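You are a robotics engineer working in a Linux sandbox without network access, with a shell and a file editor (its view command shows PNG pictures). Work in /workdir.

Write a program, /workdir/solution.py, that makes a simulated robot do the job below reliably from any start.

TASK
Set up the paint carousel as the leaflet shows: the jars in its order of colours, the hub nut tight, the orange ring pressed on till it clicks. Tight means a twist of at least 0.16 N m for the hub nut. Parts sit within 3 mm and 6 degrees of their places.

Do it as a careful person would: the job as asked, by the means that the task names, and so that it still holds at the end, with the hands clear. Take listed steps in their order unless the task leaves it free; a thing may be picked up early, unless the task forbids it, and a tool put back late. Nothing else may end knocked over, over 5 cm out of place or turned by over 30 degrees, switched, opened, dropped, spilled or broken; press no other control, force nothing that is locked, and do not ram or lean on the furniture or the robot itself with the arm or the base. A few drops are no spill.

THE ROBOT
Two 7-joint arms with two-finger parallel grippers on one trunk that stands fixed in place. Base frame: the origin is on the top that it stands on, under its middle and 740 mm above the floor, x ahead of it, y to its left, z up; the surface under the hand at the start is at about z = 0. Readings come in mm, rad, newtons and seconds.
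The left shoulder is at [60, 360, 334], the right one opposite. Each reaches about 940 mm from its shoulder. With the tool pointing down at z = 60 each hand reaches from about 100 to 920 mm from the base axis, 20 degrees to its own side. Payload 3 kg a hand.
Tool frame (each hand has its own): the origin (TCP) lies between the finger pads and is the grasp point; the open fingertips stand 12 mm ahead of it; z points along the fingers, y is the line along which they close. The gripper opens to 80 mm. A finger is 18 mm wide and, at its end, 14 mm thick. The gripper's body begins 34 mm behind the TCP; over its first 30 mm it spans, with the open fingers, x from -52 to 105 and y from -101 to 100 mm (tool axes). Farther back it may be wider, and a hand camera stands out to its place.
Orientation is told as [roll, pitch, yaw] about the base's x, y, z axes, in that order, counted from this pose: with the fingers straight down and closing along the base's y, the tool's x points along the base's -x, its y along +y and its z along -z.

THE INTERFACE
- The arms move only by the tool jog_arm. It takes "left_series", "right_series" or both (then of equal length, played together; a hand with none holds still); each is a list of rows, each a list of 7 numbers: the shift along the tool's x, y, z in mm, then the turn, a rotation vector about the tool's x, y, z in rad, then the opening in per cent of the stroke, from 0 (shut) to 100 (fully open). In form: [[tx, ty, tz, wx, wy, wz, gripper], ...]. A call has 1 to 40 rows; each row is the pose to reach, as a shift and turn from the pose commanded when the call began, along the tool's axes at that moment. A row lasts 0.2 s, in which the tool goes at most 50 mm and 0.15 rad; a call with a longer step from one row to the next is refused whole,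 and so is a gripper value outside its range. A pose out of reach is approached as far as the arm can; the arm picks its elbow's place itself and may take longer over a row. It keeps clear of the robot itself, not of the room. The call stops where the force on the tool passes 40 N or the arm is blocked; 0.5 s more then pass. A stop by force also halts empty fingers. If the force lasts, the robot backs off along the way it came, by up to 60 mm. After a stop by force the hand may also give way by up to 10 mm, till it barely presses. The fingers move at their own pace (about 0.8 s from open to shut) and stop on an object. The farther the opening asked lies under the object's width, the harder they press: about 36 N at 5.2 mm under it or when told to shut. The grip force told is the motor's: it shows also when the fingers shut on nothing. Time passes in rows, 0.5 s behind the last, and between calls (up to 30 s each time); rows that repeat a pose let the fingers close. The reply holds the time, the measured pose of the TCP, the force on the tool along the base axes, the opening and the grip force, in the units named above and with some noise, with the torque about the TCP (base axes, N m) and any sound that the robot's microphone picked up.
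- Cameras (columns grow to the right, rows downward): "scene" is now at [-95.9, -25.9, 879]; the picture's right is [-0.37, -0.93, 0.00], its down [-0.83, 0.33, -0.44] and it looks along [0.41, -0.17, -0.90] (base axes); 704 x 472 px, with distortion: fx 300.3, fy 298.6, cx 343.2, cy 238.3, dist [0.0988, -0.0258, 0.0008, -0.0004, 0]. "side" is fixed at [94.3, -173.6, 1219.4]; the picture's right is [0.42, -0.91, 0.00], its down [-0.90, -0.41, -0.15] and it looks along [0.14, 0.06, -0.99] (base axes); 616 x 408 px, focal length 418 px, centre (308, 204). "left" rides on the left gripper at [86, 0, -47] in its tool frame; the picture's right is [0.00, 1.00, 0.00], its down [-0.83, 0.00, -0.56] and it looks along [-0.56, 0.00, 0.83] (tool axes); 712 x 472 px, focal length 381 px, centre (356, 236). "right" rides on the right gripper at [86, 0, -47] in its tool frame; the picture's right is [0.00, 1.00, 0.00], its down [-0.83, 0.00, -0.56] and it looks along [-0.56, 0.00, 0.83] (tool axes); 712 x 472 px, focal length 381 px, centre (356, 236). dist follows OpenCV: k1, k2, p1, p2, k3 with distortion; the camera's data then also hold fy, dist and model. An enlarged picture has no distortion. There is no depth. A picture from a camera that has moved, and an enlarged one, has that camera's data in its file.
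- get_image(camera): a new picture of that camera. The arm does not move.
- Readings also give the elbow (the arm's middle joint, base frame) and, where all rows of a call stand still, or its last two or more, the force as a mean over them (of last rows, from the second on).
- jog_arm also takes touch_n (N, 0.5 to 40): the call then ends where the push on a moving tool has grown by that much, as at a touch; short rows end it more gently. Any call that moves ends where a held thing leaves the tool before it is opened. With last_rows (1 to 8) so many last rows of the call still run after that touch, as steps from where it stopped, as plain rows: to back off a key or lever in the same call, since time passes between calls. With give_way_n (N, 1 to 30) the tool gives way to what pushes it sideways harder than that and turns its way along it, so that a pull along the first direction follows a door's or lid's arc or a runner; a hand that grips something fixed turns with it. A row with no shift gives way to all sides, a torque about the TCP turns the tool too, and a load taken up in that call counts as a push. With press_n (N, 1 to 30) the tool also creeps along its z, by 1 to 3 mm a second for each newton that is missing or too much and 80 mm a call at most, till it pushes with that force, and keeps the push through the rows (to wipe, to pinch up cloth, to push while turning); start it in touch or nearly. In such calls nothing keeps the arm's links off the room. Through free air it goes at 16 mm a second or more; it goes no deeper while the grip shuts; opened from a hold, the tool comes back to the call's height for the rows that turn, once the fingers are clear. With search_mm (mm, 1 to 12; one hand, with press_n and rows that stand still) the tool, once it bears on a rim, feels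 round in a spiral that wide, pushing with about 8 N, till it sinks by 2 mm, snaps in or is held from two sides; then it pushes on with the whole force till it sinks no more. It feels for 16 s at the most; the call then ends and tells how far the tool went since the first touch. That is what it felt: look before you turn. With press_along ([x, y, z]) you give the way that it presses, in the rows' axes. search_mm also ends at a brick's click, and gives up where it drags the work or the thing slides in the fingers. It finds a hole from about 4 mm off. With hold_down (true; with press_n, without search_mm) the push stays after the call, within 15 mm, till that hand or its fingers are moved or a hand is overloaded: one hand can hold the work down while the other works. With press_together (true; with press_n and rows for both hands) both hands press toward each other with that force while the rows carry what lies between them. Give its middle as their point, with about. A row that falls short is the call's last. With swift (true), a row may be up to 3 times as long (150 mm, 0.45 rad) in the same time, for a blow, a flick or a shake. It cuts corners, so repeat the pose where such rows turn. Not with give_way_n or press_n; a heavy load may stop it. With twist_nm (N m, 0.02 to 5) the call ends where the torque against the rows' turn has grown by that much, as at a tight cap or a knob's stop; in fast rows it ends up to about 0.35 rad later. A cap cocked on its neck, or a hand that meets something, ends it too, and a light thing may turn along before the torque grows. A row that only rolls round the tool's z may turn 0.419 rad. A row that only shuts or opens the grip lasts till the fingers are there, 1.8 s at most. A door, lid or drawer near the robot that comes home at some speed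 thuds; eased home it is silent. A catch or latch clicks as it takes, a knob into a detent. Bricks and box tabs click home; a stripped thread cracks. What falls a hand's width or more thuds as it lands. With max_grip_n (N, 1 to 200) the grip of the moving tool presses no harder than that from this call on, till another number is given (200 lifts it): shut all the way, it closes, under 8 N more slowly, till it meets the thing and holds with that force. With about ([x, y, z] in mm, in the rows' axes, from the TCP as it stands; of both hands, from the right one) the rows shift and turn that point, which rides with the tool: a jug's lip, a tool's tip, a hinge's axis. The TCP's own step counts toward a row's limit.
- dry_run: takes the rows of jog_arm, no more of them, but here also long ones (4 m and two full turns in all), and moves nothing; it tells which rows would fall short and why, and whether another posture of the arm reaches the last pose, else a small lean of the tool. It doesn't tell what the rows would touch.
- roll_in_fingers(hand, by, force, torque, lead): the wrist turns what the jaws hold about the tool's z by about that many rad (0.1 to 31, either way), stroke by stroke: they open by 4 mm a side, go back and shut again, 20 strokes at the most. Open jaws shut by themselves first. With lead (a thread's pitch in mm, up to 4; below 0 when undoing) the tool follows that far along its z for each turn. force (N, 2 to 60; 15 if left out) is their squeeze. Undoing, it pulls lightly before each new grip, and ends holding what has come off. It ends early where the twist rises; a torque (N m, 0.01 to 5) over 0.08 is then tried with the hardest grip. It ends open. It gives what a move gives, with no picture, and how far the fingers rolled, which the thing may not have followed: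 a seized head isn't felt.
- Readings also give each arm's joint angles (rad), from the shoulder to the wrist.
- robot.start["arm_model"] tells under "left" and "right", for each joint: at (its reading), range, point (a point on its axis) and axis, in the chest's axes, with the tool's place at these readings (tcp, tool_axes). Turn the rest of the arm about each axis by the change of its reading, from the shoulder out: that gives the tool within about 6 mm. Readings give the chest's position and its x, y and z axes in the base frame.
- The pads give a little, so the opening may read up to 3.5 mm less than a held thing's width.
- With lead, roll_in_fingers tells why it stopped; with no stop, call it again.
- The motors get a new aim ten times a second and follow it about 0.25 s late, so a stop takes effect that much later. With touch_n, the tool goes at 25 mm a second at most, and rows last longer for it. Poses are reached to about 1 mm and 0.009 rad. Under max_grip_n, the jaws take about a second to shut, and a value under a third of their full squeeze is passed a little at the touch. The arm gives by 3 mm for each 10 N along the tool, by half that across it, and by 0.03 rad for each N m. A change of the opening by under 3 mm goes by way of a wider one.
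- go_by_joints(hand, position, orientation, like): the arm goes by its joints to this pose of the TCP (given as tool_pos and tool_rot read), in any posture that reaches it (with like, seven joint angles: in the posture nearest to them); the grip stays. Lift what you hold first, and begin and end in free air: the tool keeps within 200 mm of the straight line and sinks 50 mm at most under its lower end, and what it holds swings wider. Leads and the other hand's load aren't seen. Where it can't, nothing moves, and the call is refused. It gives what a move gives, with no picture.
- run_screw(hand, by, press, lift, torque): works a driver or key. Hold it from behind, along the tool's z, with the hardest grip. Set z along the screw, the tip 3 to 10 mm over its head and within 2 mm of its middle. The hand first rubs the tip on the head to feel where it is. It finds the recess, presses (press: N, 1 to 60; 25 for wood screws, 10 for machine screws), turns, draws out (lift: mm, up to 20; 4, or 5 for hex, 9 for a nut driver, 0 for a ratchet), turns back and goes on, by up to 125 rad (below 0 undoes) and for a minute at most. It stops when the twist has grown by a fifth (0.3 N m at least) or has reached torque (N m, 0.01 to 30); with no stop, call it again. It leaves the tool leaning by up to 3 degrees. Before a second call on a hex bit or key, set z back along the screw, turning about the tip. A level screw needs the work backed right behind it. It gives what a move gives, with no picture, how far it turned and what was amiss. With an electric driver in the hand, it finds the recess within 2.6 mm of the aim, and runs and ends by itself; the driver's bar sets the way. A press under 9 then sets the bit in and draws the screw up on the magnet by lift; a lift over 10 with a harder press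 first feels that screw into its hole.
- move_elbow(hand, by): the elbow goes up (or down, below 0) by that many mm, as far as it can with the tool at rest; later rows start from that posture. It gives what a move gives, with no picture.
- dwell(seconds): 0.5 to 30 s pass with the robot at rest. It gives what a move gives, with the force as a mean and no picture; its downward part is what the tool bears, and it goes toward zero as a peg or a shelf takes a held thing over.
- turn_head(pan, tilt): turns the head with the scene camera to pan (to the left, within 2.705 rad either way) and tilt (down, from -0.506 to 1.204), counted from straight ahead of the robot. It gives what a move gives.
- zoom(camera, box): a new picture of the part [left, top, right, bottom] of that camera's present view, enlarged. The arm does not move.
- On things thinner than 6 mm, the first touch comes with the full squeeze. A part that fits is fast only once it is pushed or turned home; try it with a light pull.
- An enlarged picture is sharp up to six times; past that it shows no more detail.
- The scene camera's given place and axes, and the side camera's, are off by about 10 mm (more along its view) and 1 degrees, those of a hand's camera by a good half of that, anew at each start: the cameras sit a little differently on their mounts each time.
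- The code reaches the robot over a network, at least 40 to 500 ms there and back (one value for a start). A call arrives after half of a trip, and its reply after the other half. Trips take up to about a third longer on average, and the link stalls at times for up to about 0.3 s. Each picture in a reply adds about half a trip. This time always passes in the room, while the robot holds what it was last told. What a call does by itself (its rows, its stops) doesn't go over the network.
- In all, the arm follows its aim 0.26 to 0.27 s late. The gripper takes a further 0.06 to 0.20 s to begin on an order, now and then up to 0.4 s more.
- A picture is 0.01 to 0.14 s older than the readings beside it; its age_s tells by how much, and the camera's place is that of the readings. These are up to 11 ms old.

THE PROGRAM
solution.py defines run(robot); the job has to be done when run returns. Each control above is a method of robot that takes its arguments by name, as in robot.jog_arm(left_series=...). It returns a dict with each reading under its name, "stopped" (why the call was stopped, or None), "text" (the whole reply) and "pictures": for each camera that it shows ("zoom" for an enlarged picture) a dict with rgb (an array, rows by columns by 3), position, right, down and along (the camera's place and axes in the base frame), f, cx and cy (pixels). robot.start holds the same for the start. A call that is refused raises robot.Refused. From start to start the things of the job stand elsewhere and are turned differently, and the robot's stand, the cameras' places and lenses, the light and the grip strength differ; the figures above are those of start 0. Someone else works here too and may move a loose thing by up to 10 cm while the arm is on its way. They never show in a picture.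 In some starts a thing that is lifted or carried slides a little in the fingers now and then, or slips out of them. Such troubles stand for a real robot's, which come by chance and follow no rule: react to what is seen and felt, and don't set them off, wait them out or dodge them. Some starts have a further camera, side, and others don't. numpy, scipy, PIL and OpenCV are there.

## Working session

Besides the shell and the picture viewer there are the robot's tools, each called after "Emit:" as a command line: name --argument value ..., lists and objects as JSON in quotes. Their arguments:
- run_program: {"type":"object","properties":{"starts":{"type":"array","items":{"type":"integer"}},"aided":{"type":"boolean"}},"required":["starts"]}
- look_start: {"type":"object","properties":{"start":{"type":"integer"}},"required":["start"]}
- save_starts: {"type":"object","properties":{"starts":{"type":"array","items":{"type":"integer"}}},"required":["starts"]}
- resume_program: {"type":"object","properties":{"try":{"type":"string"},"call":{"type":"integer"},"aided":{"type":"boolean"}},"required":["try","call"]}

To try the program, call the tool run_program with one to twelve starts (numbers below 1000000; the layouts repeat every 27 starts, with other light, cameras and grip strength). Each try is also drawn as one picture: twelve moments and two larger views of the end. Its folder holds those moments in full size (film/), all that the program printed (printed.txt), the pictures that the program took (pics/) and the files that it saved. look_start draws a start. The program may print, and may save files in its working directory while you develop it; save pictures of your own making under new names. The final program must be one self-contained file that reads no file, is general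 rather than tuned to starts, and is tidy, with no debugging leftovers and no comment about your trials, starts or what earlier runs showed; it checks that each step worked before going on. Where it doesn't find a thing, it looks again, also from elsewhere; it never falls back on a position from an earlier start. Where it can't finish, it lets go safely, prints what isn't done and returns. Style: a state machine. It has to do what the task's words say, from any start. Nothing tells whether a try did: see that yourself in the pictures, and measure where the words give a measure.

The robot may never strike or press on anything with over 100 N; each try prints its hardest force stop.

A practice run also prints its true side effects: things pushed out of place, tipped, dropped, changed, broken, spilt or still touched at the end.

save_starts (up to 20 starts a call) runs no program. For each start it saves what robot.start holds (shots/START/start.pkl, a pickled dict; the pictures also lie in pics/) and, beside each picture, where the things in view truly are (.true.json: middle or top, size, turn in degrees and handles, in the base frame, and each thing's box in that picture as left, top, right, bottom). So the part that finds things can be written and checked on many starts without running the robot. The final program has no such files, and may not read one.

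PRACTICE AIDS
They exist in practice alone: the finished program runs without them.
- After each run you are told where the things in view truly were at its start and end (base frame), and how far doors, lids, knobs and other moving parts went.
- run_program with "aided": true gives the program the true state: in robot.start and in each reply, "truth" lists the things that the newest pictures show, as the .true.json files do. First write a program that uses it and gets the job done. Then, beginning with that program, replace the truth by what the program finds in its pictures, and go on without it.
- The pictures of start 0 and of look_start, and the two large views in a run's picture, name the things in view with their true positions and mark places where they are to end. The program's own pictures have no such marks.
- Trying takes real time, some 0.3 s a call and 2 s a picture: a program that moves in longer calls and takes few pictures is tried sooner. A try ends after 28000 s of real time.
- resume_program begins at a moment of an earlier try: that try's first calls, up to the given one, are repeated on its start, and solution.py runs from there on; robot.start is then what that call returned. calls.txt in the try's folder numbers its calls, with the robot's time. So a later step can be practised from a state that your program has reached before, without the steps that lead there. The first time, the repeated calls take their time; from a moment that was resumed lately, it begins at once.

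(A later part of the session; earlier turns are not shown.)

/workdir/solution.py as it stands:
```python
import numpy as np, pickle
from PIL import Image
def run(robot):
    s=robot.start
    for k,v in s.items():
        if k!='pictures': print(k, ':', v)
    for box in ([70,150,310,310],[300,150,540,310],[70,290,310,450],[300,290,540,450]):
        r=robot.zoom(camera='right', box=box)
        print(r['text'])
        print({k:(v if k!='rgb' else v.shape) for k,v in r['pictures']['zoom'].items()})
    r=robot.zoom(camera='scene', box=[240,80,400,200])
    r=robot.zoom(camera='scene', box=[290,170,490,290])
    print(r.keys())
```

View /workdir/v/sc0.png

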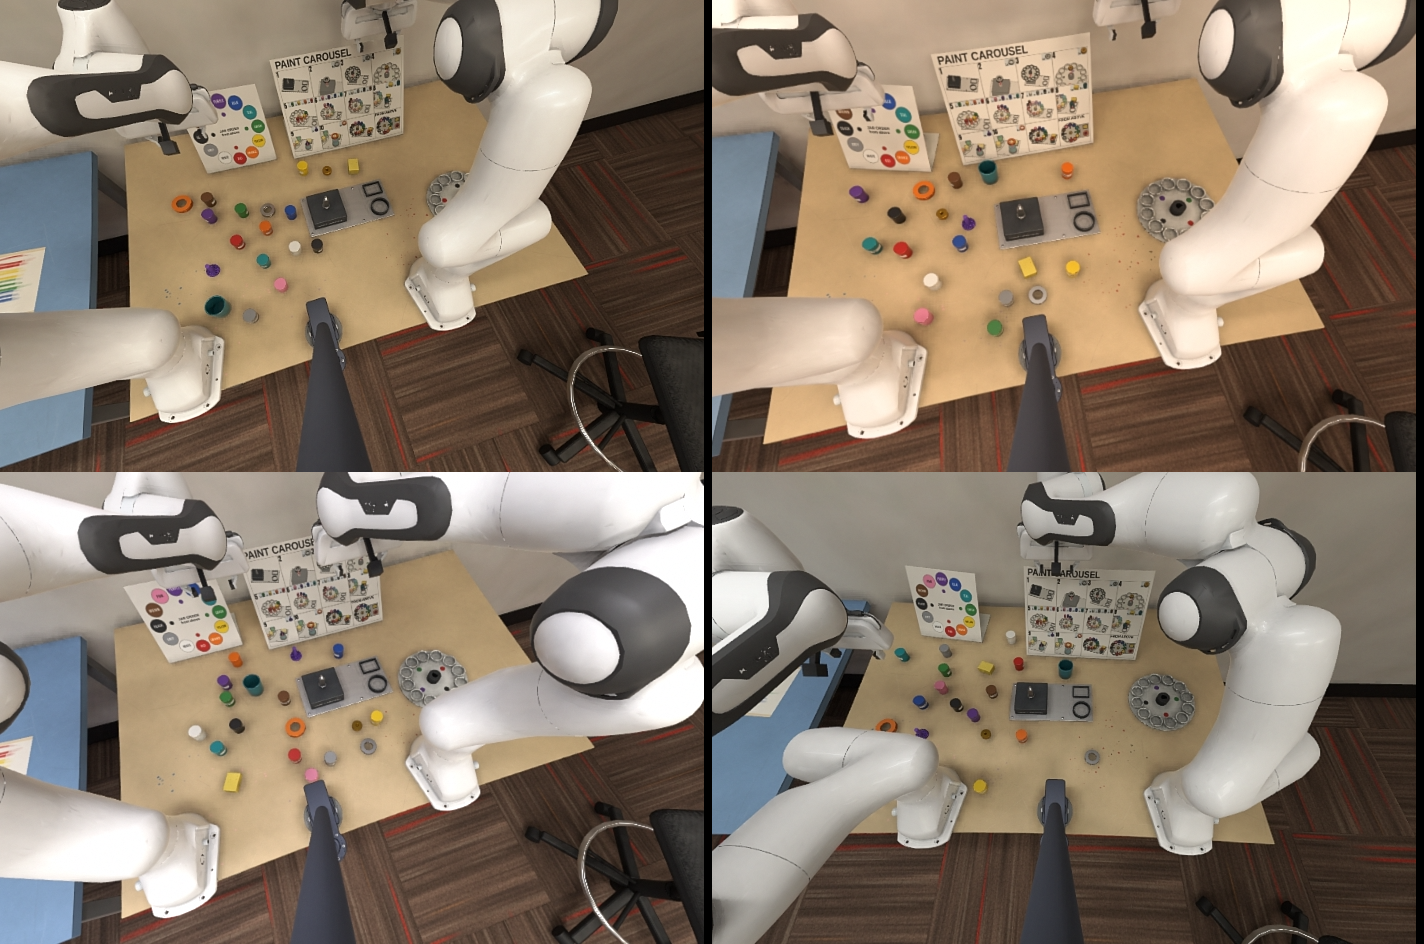

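View /workdir/v/sc1.png

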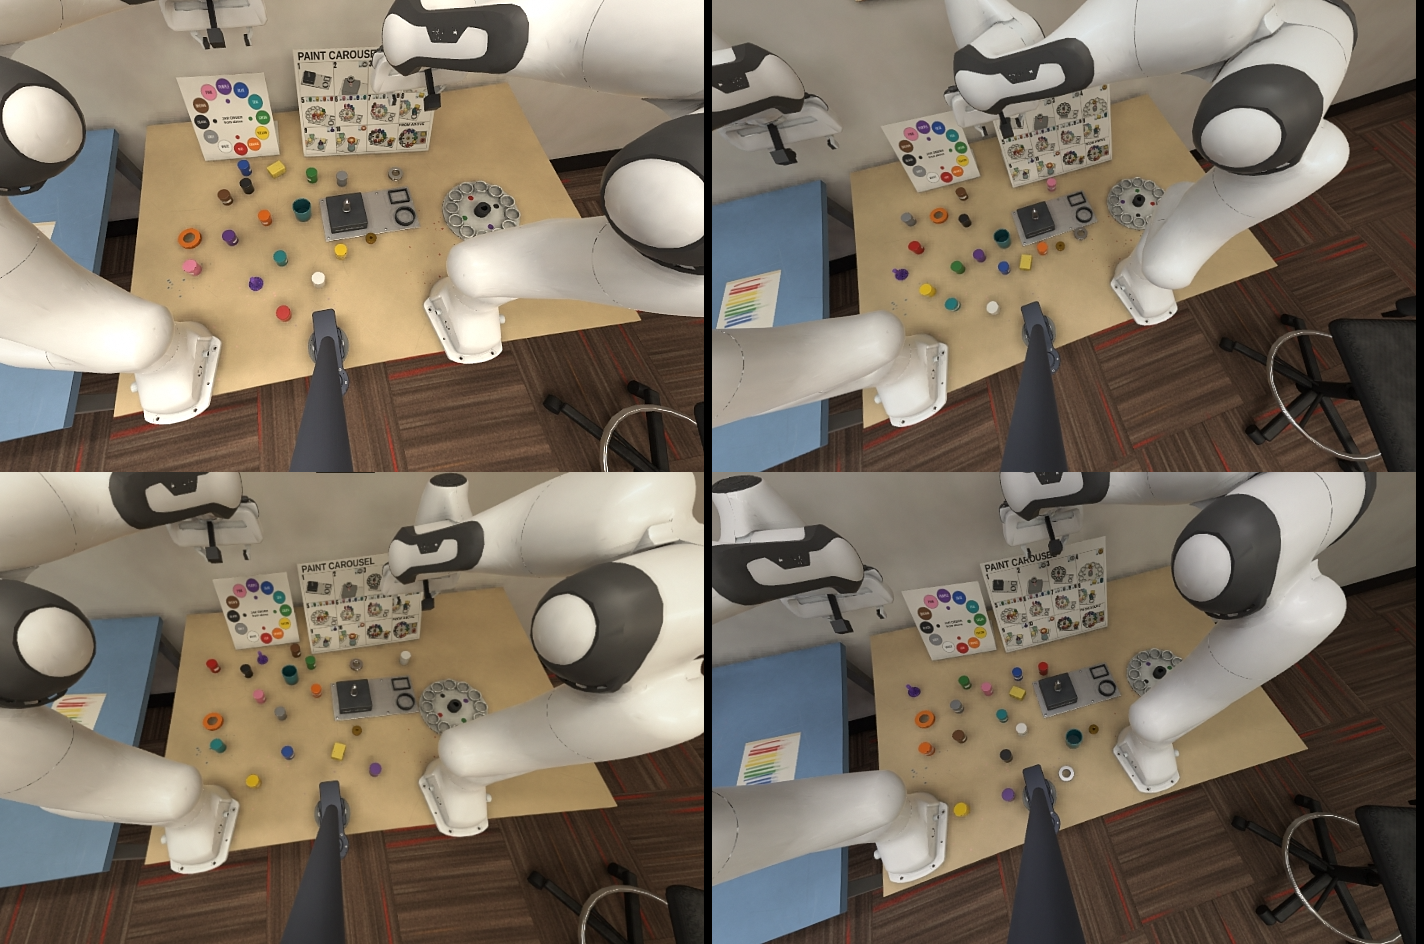

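View /workdir/v/sc2.png

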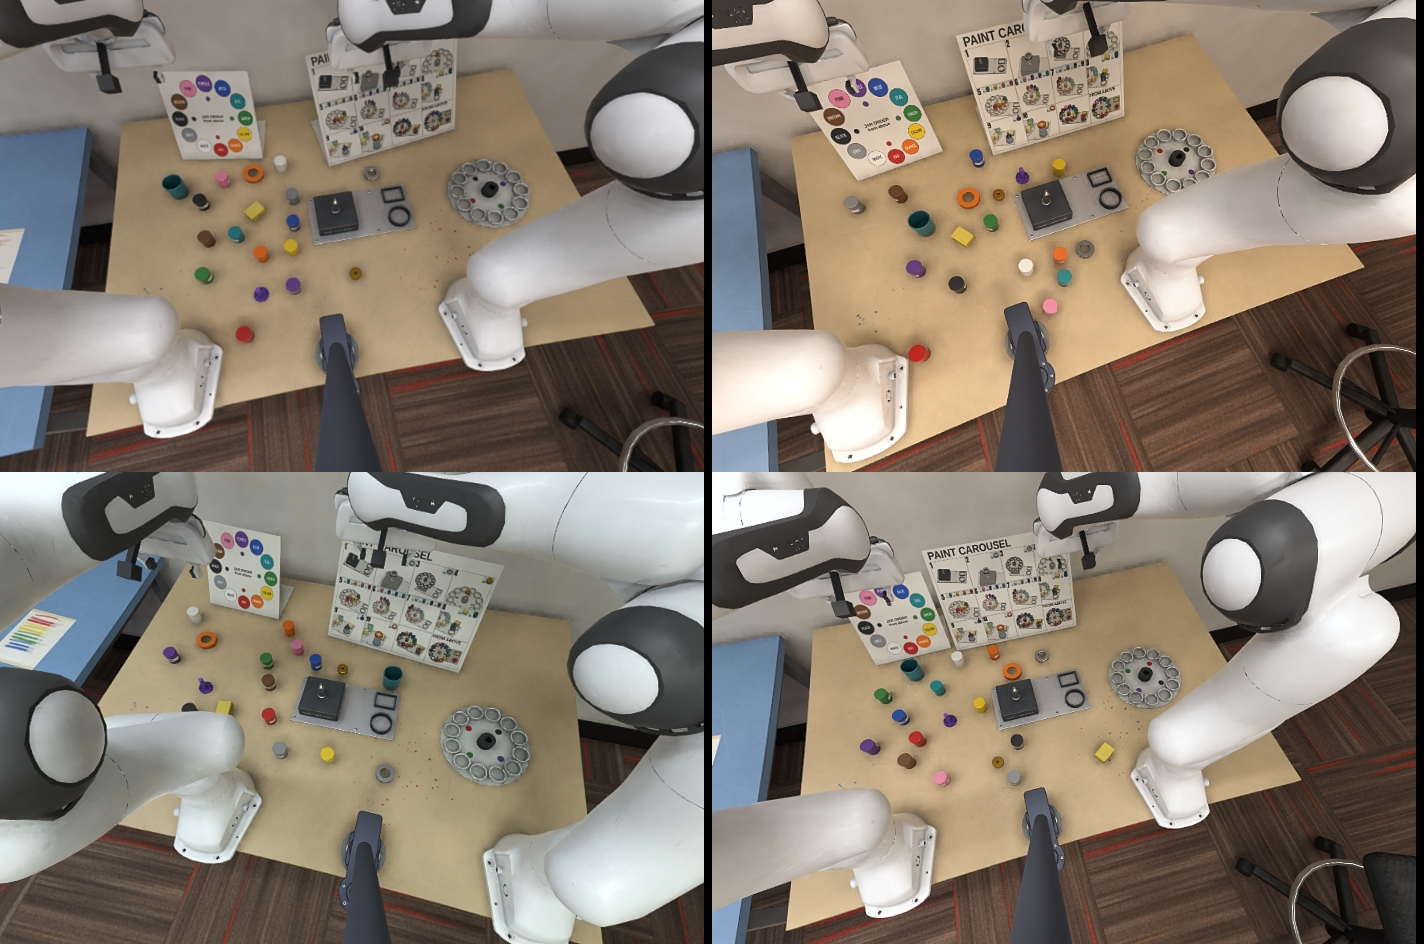

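```bash
cd /workdir; mkdir -p dev; cat > dev/base0.py <<'EOF'
import numpy as np, pickle, time, os, sys
from scipy.spatial.transform import Rotation as Rot
R0=np.diag([-1.,1.,-1.])
def rot_of(rpy): return Rot.from_euler('xyz',rpy).as_matrix()@R0
def rpy_of(R): return Rot.from_matrix(R@R0.T).as_euler('xyz')
class Bot:
    def __init__(s,robot):
        s.r=robot; s.last=robot.start; s.grip={h:(100 if robot.start[h+'_opening']>70 else 0) for h in('left','right')}; s.log=[]
    def call(s,name,**k):
        t=time.time(); r=getattr(s.r,name)(**k)
        if 'clock' in r: s.last=r
        print(name,{a:b for a,b in k.items() if 'series' not in a},'%.1fs'%(time.time()-t),list(r.get('pictures',{})),r['stopped'])
        return r
    def pose(s,h): return np.array(s.last[h+'_tool_pos']),rot_of(s.last[h+'_tool_rot'])
    def rows(s,h,p,R,grip,step=40,ang=0.13):
        p0,Rr=s.pose(h); d=Rr.T@(np.array(p,float)-p0); w=Rot.from_matrix(Rr.T@R).as_rotvec()
        n=max(1,int(np.ceil(max(np.linalg.norm(d)/step,np.linalg.norm(w)/ang))))
        return [list(map(float,[*(d*(i+1)/n),*(w*(i+1)/n),grip])) for i in range(n)]
    def go(s,h,p,rpy=None,grip=None,step=40,hold=0,**k):
        R=s.pose(h)[1] if rpy is None else rot_of(rpy)
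        if grip is not None: s.grip[h]=grip
        rows=s.rows(h,p,R,s.grip[h],step); rows+= [rows[-1]]*hold
        r=s.call('jog_arm',**{h+'_series':rows},**k)
        print('   ->',r[h+'_tool_pos'],r[h+'_tool_rot'],'F',r[h+'_contact_force'],'M',r[h+'_moment'],'open',r[h+'_opening'],r[h+'_grip_force'],'t',r['clock'])
        return r
    def zoom_at(s,h,P,size):
        p,R=s.pose(h); c=p+R@np.array([86,0,-47.]); d=R.T@(np.array(P,float)-c)
        z=d@np.array([-.5627,0,.8267]); u=356+381*d[1]/z; v=236+381*(d@np.array([-.8267,0,-.5627]))/z
        hh=max(381*size/z/2,39.4); w=hh*712/472
        u=min(max(u,w),712-w); v=min(max(v,hh),472-hh)
        return s.call('zoom',camera=h,box=[u-w,v-hh,u+w,v+hh])
    def view(s,h,P,dist,yaw,pitch=0):
        R=rot_of([0,pitch,yaw]); c=np.array(P,float)-dist*(R@np.array([-.5627,0,.8267]))
        return s.go(h,c-R@np.array([86,0,-47.]),[0,pitch,yaw])
EOF
cat > dev/e1.py <<'EOF'
def run(robot):
    print(os.getcwd(), os.listdir('.'), os.path.exists('/workdir/dev'), os.cpu_count(), sys.version)
    print(robot.start['arm_model'])
    b=Bot(robot)
    r=b.go('left',[400,500,350],[0,0,0]); print(r['text'])
    for i in range(3):
        for j in range(4):
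            pass
    b.go('right',[473,-222,376],[0,0,0])
    b.view('right',[345,-140,60],230,0)
    b.zoom_at('right',[345,-140,70],90)
    b.view('right',[345,-140,60],230,1.4)
    b.zoom_at('right',[345,-140,70],90)
    b.view('right',[345,-140,60],230,0,0.55)
    b.zoom_at('right',[345,-140,70],70)
    b.view('right',[321,-549,20],260,0)
    b.zoom_at('right',[321,-549,30],70)
    b.view('right',[321,-549,20],260,0,0.55)
    b.zoom_at('right',[321,-549,30],70)
    b.view('right',[470,-300,10],220,0)
    r=b.call('dry_run',right_series=b.rows('right',[35,223,30],rot_of([0,0,0]),100,step=300)); print(r['text']); print(r.keys())
    r=b.call('get_image',camera='right'); print(r['text']); print(r.keys())
    r=b.call('dwell',seconds=1); print(r['text'])
EOF
cat dev/base0.py dev/e1.py > solution.py
```

```text
(no output)
```

Emit:
run_program --starts '[0]'

```text
start 0: the program ran to its end; ended at 24 s after 16 calls; force stops 0; side effects: none; picture: runs/003_start0/film.png
truly, at the start (base frame, mm): thrust bearing middle [94.0, -160.0, 6.0], turned 36.0 degrees; turntable middle [321.0, -549.0, 16.0], turned 112.0 degrees; red paint jar middle [86.0, 46.0, 21.0], turned 6.0 degrees; orange paint jar middle [241.0, 78.0, 21.0], turned -119.0 degrees; yellow paint jar middle [392.0, 331.0, 21.0], turned 142.0 degrees; green paint jar middle [301.0, 149.0, 21.0], turned 138.0 degrees; teal paint jar middle [438.0, 85.0, 21.0], turned 11.0 degrees; blue paint jar middle [361.0, 38.0, 21.0], turned -153.0 degrees; purple paint jar middle [325.0, -32.0, 21.0], turned -44.0 degrees; pink paint jar middle [482.0, -85.0, 21.0], turned -102.0 degrees; brown paint jar middle [170.0, 20.0, 21.0], turned 125.0 degrees; black paint jar middle [202.0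, 152.0, 21.0], turned 160.0 degrees; grey paint jar middle [387.0, 245.0, 21.0], turned 169.0 degrees; white paint jar middle [216.0, -163.0, 21.0], turned 16.0 degrees; rinse cup middle [512.0, 5.0, 28.0], turned -110.0 degrees; brush scrubber middle [419.0, -37.0, 24.0], turned 84.0 degrees
truly, at the end (base frame, mm): thrust bearing middle [94.0, -160.0, 6.0], turned 36.0 degrees; turntable middle [321.0, -549.0, 16.0], turned 112.0 degrees; red paint jar middle [86.0, 46.0, 21.0], turned 6.0 degrees; orange paint jar middle [241.0, 78.0, 21.0], turned -119.0 degrees; yellow paint jar middle [392.0, 331.0, 21.0], turned 142.0 degrees; green paint jar middle [301.0, 149.0, 21.0], turned 138.0 degrees; teal paint jar middle [438.0, 85.0, 21.0], turned 11.0 degrees; blue paint jar middle [361.0, 38.0, 21.0], turned -153.0 degrees; purple paint jar middle [325.0, -32.0, 21.0], turned -44.0 degrees; pink paint jar middle [482.0, -85.0, 21.0], turned -102.0 degrees; brown paint jar middle [170.0, 20.0, 21.0], turned 125.0 degrees; black paint jar middle [202.0, 152.0, 21.0], turned 160.0 degrees; grey paint jar middle [387.0, 245.0, 21.0], turned 169.0 degrees; white paint jar middle [216.0, -163.0, 21.0], turned 16.0 degrees; rinse cup middle [512.0, 5.0, 28.0], turned -110.0 degrees; brush scrubber middle [419.0, -37.0, 24.0], turned 84.0 degrees
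, 0.0] open 80.0 0.1 t 9.6
zoom {'camera': 'right', 'box': [np.float64(239.2780509100181), np.float64(168.23566387676834), np.float64(473.0011949201713), np.float64(323.17572563630813)]} 1.1s ['zoom'] None
jog_arm {} 2.1s [] None
   -> [383.6, -140.6, 204.4] [-0.007, 0.55, -0.009] F [-0.8, 0.0, 0.2] M [-0.02, -0.01, 0.03] open 80.0 0.0 t 13.1
zoom {'camera': 'right', 'box': [np.float64(266.49730405046444), np.float64(174.7575648295054), np.float64(449.65120988369665), np.float64(296.17419903355824)]} 1.3s ['zoom'] None
jog_arm {} 1.5s [] None
   -> [259.8, -548.1, 187.4] [0.007, 0.005, 0.0] F [-0.1, 0.0, 0.5] M [0.01, -0.03, 0.0] open 80.0 0.0 t 16.7
zoom {'camera': 'right', 'box': [np.float64(273.14884018496434), np.float64(194.42541790544809), np.float64(432.80438275252516), np.float64(300.2644854502356)]} 1.0s ['zoom'] None
jog_arm {} 0.8s [] None
   -> [357.4, -549.1, 193.9] [-0.004, 0.546, -0.007] F [0.8, 0.7, 0.5] M [-0.01, 0.02, 0.03] open 80.0 0.0 t 18.8
zoom {'camera': 'right', 'box': [np.float64(275.96862949902663), np.float64(182.21146410805056), np.float64(437.50328499878265), np.float64(289.29623573148433)]} 1.0s ['zoom'] None
jog_arm {} 1.1s [] None
   -> [431.0, -299.4, 145.5] [-0.004, 0.004, 0.005] F [-0.1, -0.4, 0.0] M [-0.01, -0.02, 0.0] open 80.0 0.0 t 21.2
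dry_run {} 0.5s [] None
right hand would fall short: row 3 (row 3: the arm would meet the robot's body; short by 87.0 mm and 0.0 rad; no clear posture reaches the last pose from here)
dict_keys(['stopped', 'text', 'right hand would fall short', 'pictures'])
get_image {'camera': 'right'} 1.0s ['right'] None
taken
dict_keys(['stopped', 'text', 'taken', 'pictures'])
dwell {'seconds': 1} 0.7s [] None
clock: 23.4
left_tool_pos: [400.9, 499.4, 349.7]
left_tool_rot: [0.0, 0.0, 0.0]
left_contact_force: [0.1, 0.3, 0.0]
left_mean force: [-0.04, -0.2, 0.06]
left_moment: [-0.05, 0.01, -0.02]
left_opening: 79.8
left_grip_force: 0.0
left_joint angles: [-0.072, -0.599, -0.284, 2.578, -0.175, 1.148, -0.237]
left_elbow: [-55.5, 374.8, 640.7]
right_tool_pos: [431.1, -299.7, 145.4]
right_tool_rot: [0.0, 0.002, 0.006]
right_contact_force: [-0.6, -0.2, -0.3]
right_mean force: [-0.15, -0.04, 0.28]
right_moment: [-0.01, -0.01, 0.0]
right_opening: 80.0
right_grip_force: 0.0
right_joint angles: [1.15, -0.241, -1.079, 2.784, -0.438, 0.517, 0.466]
right_elbow: [110.0, -423.9, 648.0]
chest position: [-0.1, 0.1, 333.9]
chest axes: [[1.0, 0.0, 0.0], [0.0, 1.0, 0.0], [0.0, 0.0, 1.0]]
head pan, tilt: [-0.384, 1.11]
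```

```bash
cd /workdir; head -30 runs/003_start0/printed.txt | cut -c1-2500; ls runs/003_start0/pics; cat > dev/mont.py <<'EOF'
import sys
from PIL import Image, ImageDraw
def mont(files,out,cols=2,scale=1.0):
    ims=[Image.open(f).convert('RGB') for f in files]
    w=int(max(i.width for i in ims)*scale); h=int(max(i.height for i in ims)*scale)
    rows=(len(ims)+cols-1)//cols
    M=Image.new('RGB',(w*cols,h*rows))
    for k,(i,f) in enumerate(zip(ims,files)):
        i=i.resize((int(i.width*scale),int(i.height*scale)),Image.LANCZOS)
        ImageDraw.Draw(i).text((2,2),f.split('/')[-1],fill=(255,0,255))
        M.paste(i,((k%cols)*w,(k//cols)*h))
    M.save(out)
if __name__=='__main__':
    mont(sys.argv[4:],sys.argv[1],int(sys.argv[2]),float(sys.argv[3]))
EOF
python3 dev/mont.py v/a.png 2 1 runs/003_start0/pics/00[1-9]*.png runs/003_start0/pics/01*.png
```

```text
/workdir/runs/003_start0 ['.link', 'solution.py', 'printed.txt', 'pics'] True 2 3.13.15 (main, Aug  5 2026, 12:25:43) [GCC 15.3.0]
{'left': {'at': [0.21886, -0.0747, 0.08133, 2.1204, 0.00681, 1.09554, 0.29688], 'range': [[-2.86234, 2.86234], [-1.72788, 1.72788], [-2.86234, 2.86234], [0.10472, 3.03687], [-2.86234, 2.86234], [-0.57596, 3.12414], [-3.64774, 2.07694]], 'point': [[60.0, 360.0, 0.0], [60.0, 360.0, 0.0], [37.0, 365.1, 315.2], [115.6, 340.8, 321.3], [478.0, 229.4, 219.0], [478.0, 229.4, 219.0], [562.2, 203.6, 112.0]], 'axis': [[0.0, 0.0, -1.0], [0.2171, 0.9762, 0.0], [0.0728, -0.0162, -0.9972], [0.2954, 0.9554, 0.0061], [-0.8503, 0.26, 0.4575], [0.2924, 0.9563, 0.0], [-0.0001, 0.0, 1.0]], 'slides': [False, False, False, False, False, False, False], 'tcp': [562.2, 203.6, 12.0], 'tool_axes': [[-1.0, 0.0, -0.0001], [0.0, 1.0, 0.0], [0.0001, 0.0, -1.0]]}, 'right': {'at': [0.11973, -0.37682, 0.18256,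 2.34258, 0.07261, 1.17112, 0.26145], 'range': [[-2.86234, 2.86234], [-1.72788, 1.72788], [-2.86234, 2.86234], [0.10472, 3.03687], [-2.86234, 2.86234], [-0.57596, 3.12414], [-3.64774, 2.07694]], 'point': [[60.0, -360.0, 0.0], [60.0, -360.0, 0.0], [-55.5, -373.9, 293.9], [17.6, -350.0, 323.7], [388.7, -244.5, 250.1], [388.7, -244.5, 250.1], [473.7, -221.8, 143.1]], 'axis': [[0.0, 0.0, 1.0], [-0.1194, 0.9928, 0.0], [-0.3654, -0.044, 0.9298], [-0.285, 0.9562, -0.0668], [0.8899, 0.2381, -0.3892], [-0.2584, 0.966, 0.0], [-0.0001, 0.0, -1.0]], 'slides': [False, False, False, False, False, False, False], 'tcp': [473.7, -221.8, 43.1], 'tool_axes': [[-1.0, 0.0, 0.0001], [0.0, 1.0, 0.0], [-0.0001, 0.0, -1.0]]}}
jog_arm {} 1.0s [] None
   -> [400.8, 499.8, 349.4] [0.0, 0.0, 0.0] F [-0.2, 0.0, 0.2] M [0.01, 0.0, 0.01] open 79.8 0.0 t 3.3
clock: 3.3
left_tool_pos: [400.8, 499.8, 349.4]
left_tool_rot: [0.0, 0.0, 0.0]
left_contact_force: [-0.2, 0.0, 0.2]
left_moment: [0.01, 0.0, 0.01]
left_opening: 79.8
left_grip_force: 0.0
left_joint angles: [-0.072, -0.599, -0.284, 2.578, -0.175, 1.148, -0.237]
left_elbow: [-55.5, 374.8, 640.7]
right_tool_pos: [473.6, -221.8, 376.8]
right_tool_rot: [0.0, 0.0, 0.0]
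right_contact_force: [0.0, 0.4, -1.2]
right_moment: [0.01, 0.01, 0.01]
right_opening: 80.0
right_grip_force: 0.1
right_joint angles: [0.12, -0.377, 0.183, 2.342, 0.073, 1.171, 0.262]
right_elbow: [17.5, -349.4, 658.9]
left joints allow a turn about the tool's z of: [4.189, -3.491]
chest position: [-0.1, 0.1, 333.9]
chest axes: [[1.0, 0.0, 0.0], [0.0, 1.0, 0.0], [0.0, 0.0, 1.0]]
head pan, tilt: [-0.384, 1.11]
jog_arm {} 0.4s [] None
   -> [473.7, -221.9, 376.1] [0.0, 0.0, 0.0] F [-0.9, 0.5, 0.7] M [0.02, 0.02, -0.01] open 80.0 0.1 t 4.2
jog_arm {} 1.6s [] None
   -> [300.0, -139.6, 203.4] [-0.002, -0.002, -0.002] F [1.0, -1.1, 0.6] M [-0.02, -0.04, 0.01] open 80.0 0.1 t 6.3
zoom {'camera': 'right', 'box': [np.float64(239.832664564269), np.float64(170.1827138875367), np.float64(472.0201881676258), np.float64(324.10478009650353)]} 1.3s ['zoom'] None
000_left.json
000_left.png
000_right.json
000_right.png
000_scene.json
000_scene.png
000_side.json
000_side.png
005_zoom.json
005_zoom.png
007_zoom.json
007_zoom.png
010_zoom.json
010_zoom.png
012_zoom.json
012_zoom.png
015_zoom.json
015_zoom.png
018_right.json
018_right.png
```

View /workdir/v/a.png

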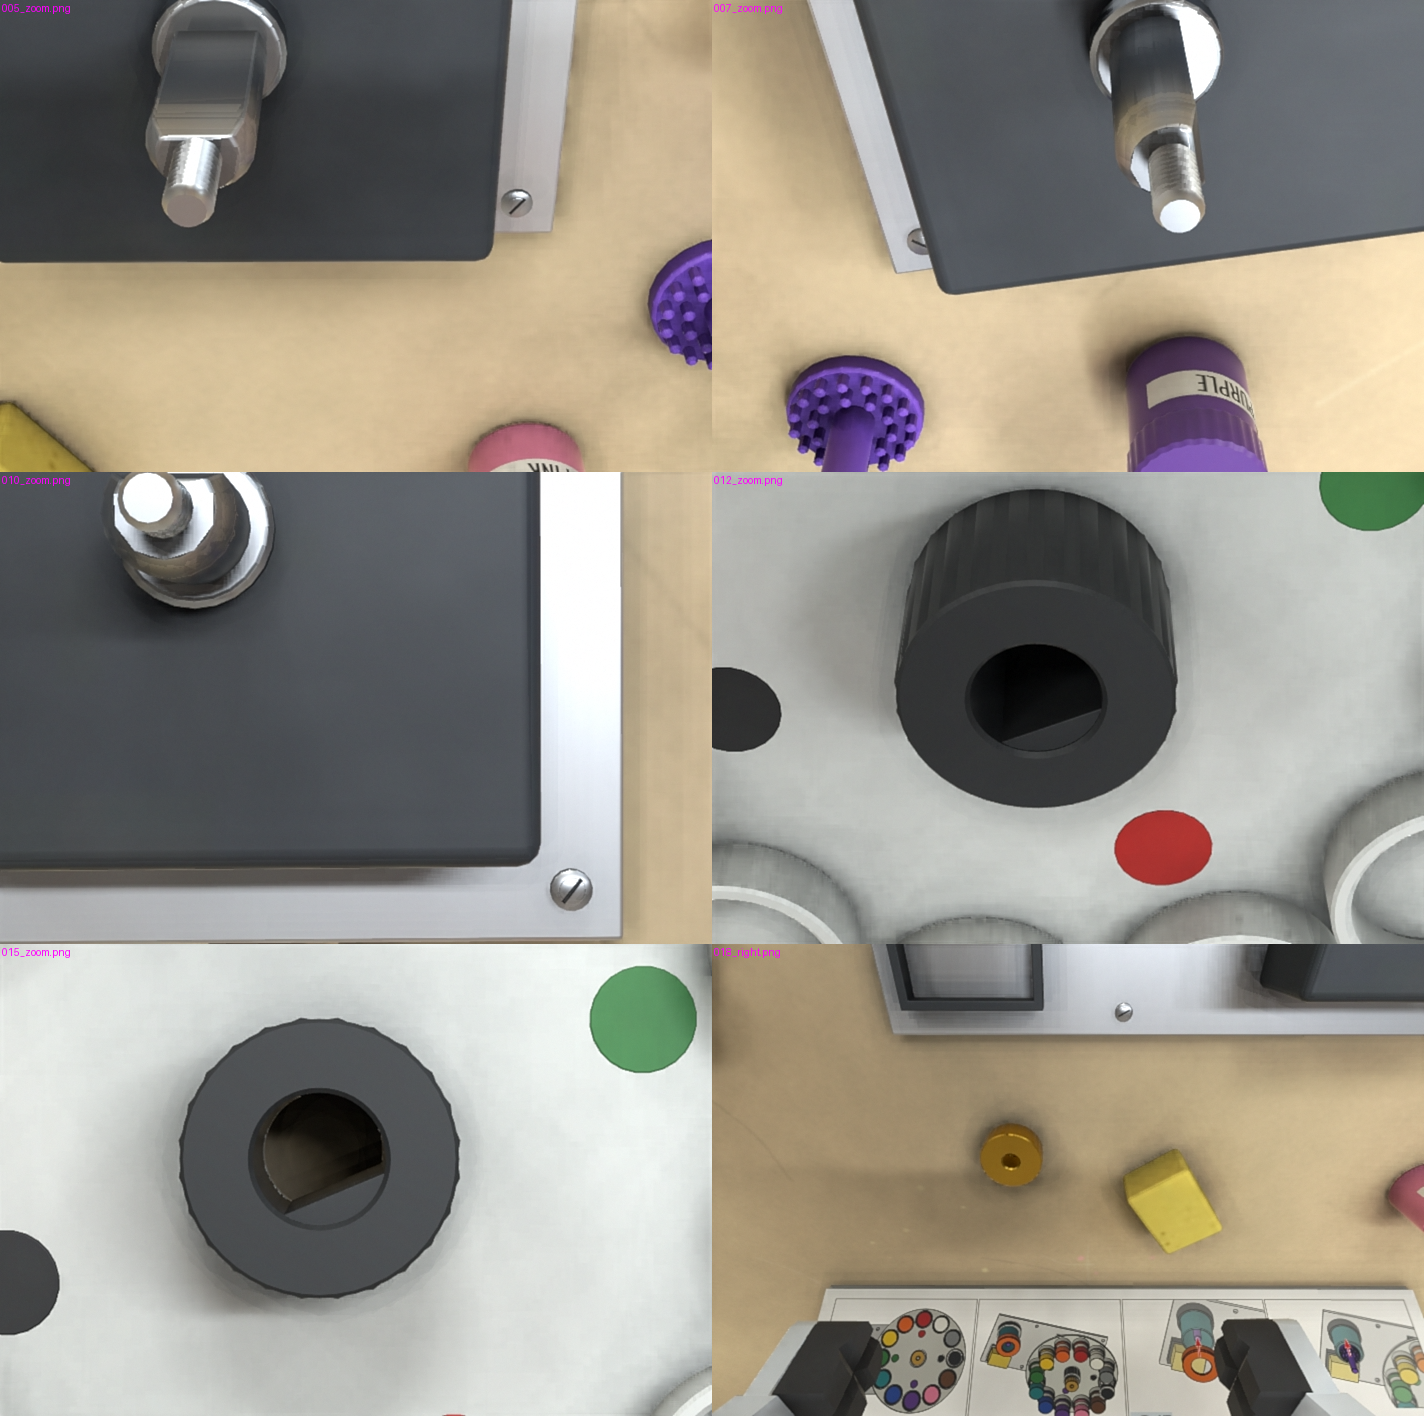

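```bash
cd /workdir; python3 - <<'EOF'
import pickle,json,numpy as np,re
exec(open('dev/base0.py').read())
np.set_printoptions(precision=2,suppress=True,linewidth=200)
for s in range(14):
    d=pickle.load(open(f'/workdir/shots/{s}/start.pkl','rb'))
    out=[]
    for h in ('left','right'):
        p=np.array(d[h+'_tool_pos']); R=rot_of(d[h+'_tool_rot']); c=d['pictures'][h]
        out.append(R.T@(c['position']-p)); out.append(R.T@c['along']*1000); out.append(np.array(d['arm_model'][h]['tcp'])+d['chest position']-p)
    print(s,*out)
L=open('runs/003_start0/printed.txt').read()
ps=re.findall(r'-> (\[.*?\]) (\[.*?\])',L)
for n,i in zip(['005_zoom','007_zoom','010_zoom','012_zoom','015_zoom','018_right'],[2,3,4,5,6,7]):
    c=json.load(open(f'runs/003_start0/pics/{n}.json')); p=np.array(eval(ps[i][0])); R=rot_of(eval(ps[i][1]))
    print(n,p,ps[i][1],R.T@(np.array(c['position'])-p),R.T@np.array(c['along'])*1000,R.T@np.array(c['right'])*1000)
EOF
cat runs/003_start0/calls.txt; sed -n 30,40p runs/003_start0/printed.txt
```

```text
0 [ 84.7  -0.5 -47.2] [-562.7   -0.6  826.7] [0.1 0.1 0. ] [ 85.6  -0.3 -47.4] [-562.6   -0.3  826.8] [-0.   0.1  0.2]
1 [ 86.2   1.3 -47.2] [-562.4   -0.9  826.8] [-0.2 -0.1 -0.1] [ 85.2   0.2 -47.3] [-562.6   -0.6  826.8] [ 0.1 -0.1  0.2]
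2 [ 85.6   1.6 -47.4] [-563.2    0.3  826.3] [ 0.2 -0.   0. ] [ 85.3   0.6 -47. ] [-563.3    0.6  826.3] [ 0.4  0.2 -0.1]
3 [ 84.7  -0.5 -46.8] [-561.8    1.   827.2] [-0.2 -0.1 -0.3] [ 85.8  -0.3 -47. ] [-561.9    1.1  827.2] [-0.1  0.   0.1]
4 [ 86.8   1.3 -47.1] [-561.9    0.4  827.2] [-0.1  0.1  0.1] [ 85.8    0.53 -47.2 ] [-562.2     1.42  827.  ] [0.  0.3 0.3]
5 [ 86.    1.7 -47. ] [-560.7   -0.7  828. ] [-0.2  0.6  0.2] [ 85.3    0.03 -47.  ] [-561.1     0.42  827.8 ] [0.2 0.3 0.3]
6 [ 85.8   0.7 -45.9] [-563.    -0.9  826.5] [ 0.  -0.1 -0.1] [ 85.4  -0.4 -47.1] [-562.9   -0.7  826.5] [0. 0. 0.]
7 [ 86.5   0.9 -46.9] [-563.     1.3  826.4] [ 0.   0.1 -0.1] [ 85.7   0.3 -47. ] [-563.     1.1  826.5] [-0.1  0.1 -0.1]
8 [ 86.2  -0.9 -47.1] [-561.8   -0.4  827.2] [ 0.3  0.1 -0.1] [ 86.2   0.3 -47. ] [-561.6   -0.6  827.4] [ 0.   0.3 -0.1]
9 [ 85.9  -1.5 -47.3] [-563.3    0.8  826.3] [ 0.  -0.2 -0.1] [ 85.9   0.  -47.2] [-563.4    0.6  826.2] [0.1 0.1 0.1]
10 [ 84.2  -1.6 -45.6] [-562.6   -0.1  826.7] [ 0.  -0.1  0.2] [ 86.2  -0.6 -46.9] [-562.8    0.1  826.6] [ 0.  -0.2  0.1]
11 [ 86.3  -1.3 -46.8] [-562.7   -1.6  826.6] [-0.2  0.4 -0.3] [ 86.5   0.1 -46.9] [-563.    -1.7  826.4] [-0.1  0.3 -0.1]
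12 [ 84.6   1.1 -47.2] [-562.5   -1.   826.8] [-0.1  0.  -0. ] [ 85.4  -0.3 -46.7] [-562.5   -0.8  826.7] [-0.2 -0.  -0.2]
13 [ 84.7   0.9 -47.3] [-562.1   -0.7  827.1] [-0.1 -0.1  0.2] [ 85.3  -0.2 -47. ] [-562.2   -0.8  827.1] [-0.2  0.   0. ]
005_zoom [ 300.  -139.6  203.4] [-0.002, -0.002, -0.002] [ 85.5   -0.37 -47.77] [-561.65    1.68  827.42] [   1.  1000.    -1.3]
007_zoom [ 338.3 -183.2  202.6] [0.002, -0.004, 1.409] [ 85.91  -0.08 -47.34] [-561.16   -2.84  827.85] [ -3.98 999.9    0.72]
010_zoom [ 383.6 -140.6  204.4] [-0.007, 0.55, -0.009] [ 85.72  -0.67 -47.03] [-562.99    1.12  826.54] [   1.24 1000.02   -0.61]
012_zoom [ 259.8 -548.1  187.4] [0.007, 0.005, 0.0] [ 85.94  -0.27 -46.87] [-561.25   -4.39  827.69] [  -2.18 1000.      3.79]
015_zoom [ 357.4 -549.1  193.9] [-0.004, 0.546, -0.007] [ 85.86  -0.23 -47.52] [-563.44   -0.83  826.14] [   1.1  1000.01    1.7 ]
018_right [ 431.  -299.4  145.5] [-0.004, 0.004, 0.005] [ 85.79  -0.86 -47.05] [-563.81    3.1   825.85] [  -0.3 1000.    -3.9]
1 3.3 s jog_arm
2 4.2 s jog_arm
3 6.3 s jog_arm
4 6.5 s zoom
5 9.6 s jog_arm
6 9.8 s zoom
7 13.1 s jog_arm
8 13.2 s zoom
9 16.7 s jog_arm
10 16.9 s zoom
11 18.8 s jog_arm
12 19.0 s zoom
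13 21.2 s jog_arm
14 21.4 s dry_run
15 21.6 s get_image
16 23.4 s dwell
zoom {'camera': 'right', 'box': [np.float64(239.832664564269), np.float64(170.1827138875367), np.float64(472.0201881676258), np.float64(324.10478009650353)]} 1.3s ['zoom'] None
jog_arm {} 1.4s [] None
   -> [338.3, -183.2, 202.6] [0.002, -0.004, 1.409] F [0.0, -0.3, -0.8] M [0.0, -0.03, 0.0] open 80.0 0.1 t 9.6
zoom {'camera': 'right', 'box': [np.float64(239.2780509100181), np.float64(168.23566387676834), np.float64(473.0011949201713), np.float64(323.17572563630813)]} 1.1s ['zoom'] None
jog_arm {} 2.1s [] None
   -> [383.6, -140.6, 204.4] [-0.007, 0.55, -0.009] F [-0.8, 0.0, 0.2] M [-0.02, -0.01, 0.03] open 80.0 0.0 t 13.1
zoom {'camera': 'right', 'box': [np.float64(266.49730405046444), np.float64(174.7575648295054), np.float64(449.65120988369665), np.float64(296.17419903355824)]} 1.3s ['zoom'] None
jog_arm {} 1.5s [] None
   -> [259.8, -548.1, 187.4] [0.007, 0.005, 0.0] F [-0.1, 0.0, 0.5] M [0.01, -0.03, 0.0] open 80.0 0.0 t 16.7
zoom {'camera': 'right', 'box': [np.float64(273.14884018496434), np.float64(194.42541790544809), np.float64(432.80438275252516), np.float64(300.2644854502356)]} 1.0s ['zoom'] None
jog_arm {} 0.8s [] None
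```

```bash
cd /workdir; cat >> dev/base0.py <<'EOF'
    def tryview(s,h,P,dist,yaw,pitch=0,size=None,tag=''):
        R=rot_of([0,pitch,yaw]); c=np.array(P,float)-dist*(R@np.array([-.5627,0,.8267]))
        p=c-R@np.array([86,0,-47.])
        rows=s.rows(h,p,R,s.grip[h])
        r=s.r.dry_run(**{h+'_series':rows})
        if 'fall short' in r['text']:
            print('SKIP',h,P,dist,yaw,pitch,r['text']); return
        s.go(h,p,[0,pitch,yaw],hold=3)
        rd=s.last
        r=s.call('get_image',camera=h) if size is None else s.zoom_at(h,P,size)
        pic=list(r['pictures'].values())[0]
        s.log.append(dict(hand=h,tag=tag,pic=pic,read={k:v for k,v in rd.items() if k not in('pictures','text')}))
        pickle.dump(s.log,open('log.pkl','wb'))
EOF
cat > dev/e2.py <<'EOF'
def run(robot):
    b=Bot(robot)
    b.go('left',[400,500,350],[0,0,0])
    C=[325,-210,25]
    for yaw,pitch,d in [(0,0,300),(0,0.5,300),(0.8,0.2,300),(1.5,0,300),(2.3,0.1,300),(1.5,0.5,300),(0,0.2,340),(-0.8,0,300),(-1.5,0.1,300),(-1.5,0.5,300)]:
        b.tryview('right',C,d,yaw,pitch,135,'base')
    S=[315,-150,65]
    for yaw,pitch,d in [(-1.5,-0.6,230),(-0.7,-0.6,230),(0.7,-0.6,230),(1.5,-0.7,230)]:
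        b.tryview('right',S,d,yaw,pitch,50,'shaft')
    for yaw,pitch,d in [(1.0,-0.3,240),(0,0.0,260),(0,0.5,280),(-1.0,0,260)]:
        b.tryview('right',[321,-549,15],d,yaw,pitch,120,'table')
    b.go('right',[400,-450,300],[0,0,0])
    for yaw,pitch,d in [(0,0,330),(0,0.5,300),(-0.8,0.2,300),(-1.5,0,300),(-2.3,0.1,300),(-1.5,0.5,300),(0,0.2,340),(0.8,0,300)]:
        b.tryview('left',C,d,yaw,pitch,135,'base')
    for i in range(3):
        r=b.call('dwell',seconds=0.5); q=b.call('get_image',camera='left')['pictures']['left']
        print(r['left_tool_pos'],r['left_tool_rot'],q['position'],q['along'],q['right'])
EOF
cat dev/base0.py dev/e2.py > solution.py
```

```text
(no output)
```

Emit:
run_program --starts '[0]'

```text
start 0: the program ran to its end; ended at 74 s after 68 calls; force stops 0; side effects: none; picture: runs/004_start0/film.png
truly, at the start (base frame, mm): thrust bearing middle [94.0, -160.0, 6.0], turned 36.0 degrees; turntable middle [321.0, -549.0, 16.0], turned 112.0 degrees; red paint jar middle [86.0, 46.0, 21.0], turned 6.0 degrees; orange paint jar middle [241.0, 78.0, 21.0], turned -119.0 degrees; yellow paint jar middle [392.0, 331.0, 21.0], turned 142.0 degrees; green paint jar middle [301.0, 149.0, 21.0], turned 138.0 degrees; teal paint jar middle [438.0, 85.0, 21.0], turned 11.0 degrees; blue paint jar middle [361.0, 38.0, 21.0], turned -153.0 degrees; purple paint jar middle [325.0, -32.0, 21.0], turned -44.0 degrees; pink paint jar middle [482.0, -85.0, 21.0], turned -102.0 degrees; brown paint jar middle [170.0, 20.0, 21.0], turned 125.0 degrees; black paint jar middle [202.0, 152.0, 21.0], turned 160.0 degrees; grey paint jar middle [387.0, 245.0, 21.0], turned 169.0 degrees; white paint jar middle [216.0, -163.0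, 21.0], turned 16.0 degrees; rinse cup middle [512.0, 5.0, 28.0], turned -110.0 degrees; brush scrubber middle [419.0, -37.0, 24.0], turned 84.0 degrees
truly, at the end (base frame, mm): thrust bearing middle [94.0, -160.0, 6.0], turned 36.0 degrees; turntable middle [321.0, -549.0, 16.0], turned 112.0 degrees; red paint jar middle [86.0, 46.0, 21.0], turned 6.0 degrees; orange paint jar middle [241.0, 78.0, 21.0], turned -119.0 degrees; yellow paint jar middle [392.0, 331.0, 21.0], turned 142.0 degrees; green paint jar middle [301.0, 149.0, 21.0], turned 138.0 degrees; teal paint jar middle [438.0, 85.0, 21.0], turned 11.0 degrees; blue paint jar middle [361.0, 38.0, 21.0], turned -153.0 degrees; purple paint jar middle [325.0, -32.0, 21.0], turned -44.0 degrees; pink paint jar middle [482.0, -85.0, 21.0], turned -102.0 degrees; brown paint jar middle [170.0, 20.0, 21.0], turned 125.0 degrees; black paint jar middle [202.0, 152.0, 21.0], turned 160.0 degrees; grey paint jar middle [387.0, 245.0, 21.0], turned 169.0 degrees; white paint jar middle [216.0, -163.0, 21.0], turned 16.0 degrees; rinse cup middle [512.0, 5.0, 28.0], turned -110.0 degrees; brush scrubber middle [419.0, -37.0, 24.0], turned 84.0 degrees
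t hand would fall short: row 4, 5, 6, 7 (row 4: the arm would meet the other arm; short by 4.0 mm and 0.052 rad; no clear posture reaches the last pose from here; it does with the tool turned by [-0.175, 0.192, 0.052] rad about the base axes)
jog_arm {} 1.4s [] None
   -> [319.7, -127.8, 225.1] [0.002, 0.0, -1.501] F [0.0, -0.4, -0.6] M [-0.01, 0.02, -0.01] open 79.8 0.2 t 64.9
zoom {'camera': 'left', 'box': [np.float64(225.1837719002015), np.float64(150.1828256854006), np.float64(484.6610851416442), np.float64(322.1958760364693)]} 1.0s ['zoom'] None
jog_arm {} 1.1s [] None
   -> [366.2, -163.1, 233.7] [-0.002, 0.096, -2.299] F [0.0, -0.4, -0.7] M [-0.03, -0.02, 0.04] open 79.8 0.0 t 68.1
zoom {'camera': 'left', 'box': [np.float64(227.89663944816579), np.float64(149.11632338483088), np.float64(486.30206210794125), np.float64(320.41879458625505)]} 0.9s ['zoom'] None
SKIP left [325, -210, 25] 300 -1.5 0.5 left hand would fall short: row 1, 2, 3, 4, 5, 6, 7 (row 1: the arm would meet the other arm; short by 8.0 mm and 0.087 rad; no clear posture reaches the last pose from here; it does with the tool turned by [-0.349, -0.349, -0.175] rad about the base axes)
SKIP left [325, -210, 25] 340 0 0.2 left hand would fall short: row 2, 3, 4, 5, 6, 7, 8, 9, 10, 11, 12, 13, 14, 15, 16, 17, 18 (row 2: the arm would meet the other arm; short by 7.0 mm and 0.14 rad; no clear posture reaches the last pose from here; it does with the tool turned by [-0.175, 0.192, 0.035] rad about the base axes)
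SKIP left [325, -210, 25] 300 0.8 0 left hand would fall short: row 2, 3, 4, 5, 6, 7, 8, 9, 10, 11, 12, 13, 14, 15, 16, 17, 18, 19, 20, 21, 22, 23, 24 (row 2: the arm would meet the other arm; short by 3.0 mm and 0.052 rad; no clear posture reaches the last pose from here; it does with the tool turned by [-0.384, 0.367, 0.0] rad about the base axes)
dwell {'seconds': 0.5} 0.4s [] None
get_image {'camera': 'left'} 1.0s ['left'] None
[366.2, -163.1, 233.7] [-0.002, 0.096, -2.299] [ 421.3 -103.4  289. ] [-0.3206 -0.3589 -0.8766] [ 7.463e-01 -6.656e-01 -4.000e-04]
dwell {'seconds': 0.5} 0.5s [] None
get_image {'camera': 'left'} 1.0s ['left'] None
[366.2, -163.1, 233.7] [-0.002, 0.096, -2.299] [ 421.3 -103.4  289. ] [-0.3206 -0.3589 -0.8765] [ 7.463e-01 -6.656e-01 -4.000e-04]
dwell {'seconds': 0.5} 0.4s [] None
get_image {'camera': 'left'} 0.8s ['left'] None
[366.2, -163.1, 233.7] [-0.002, 0.096, -2.299] [ 421.3 -103.4  289. ] [-0.3206 -0.3589 -0.8766] [ 7.463e-01 -6.656e-01 -4.000e-04]
```

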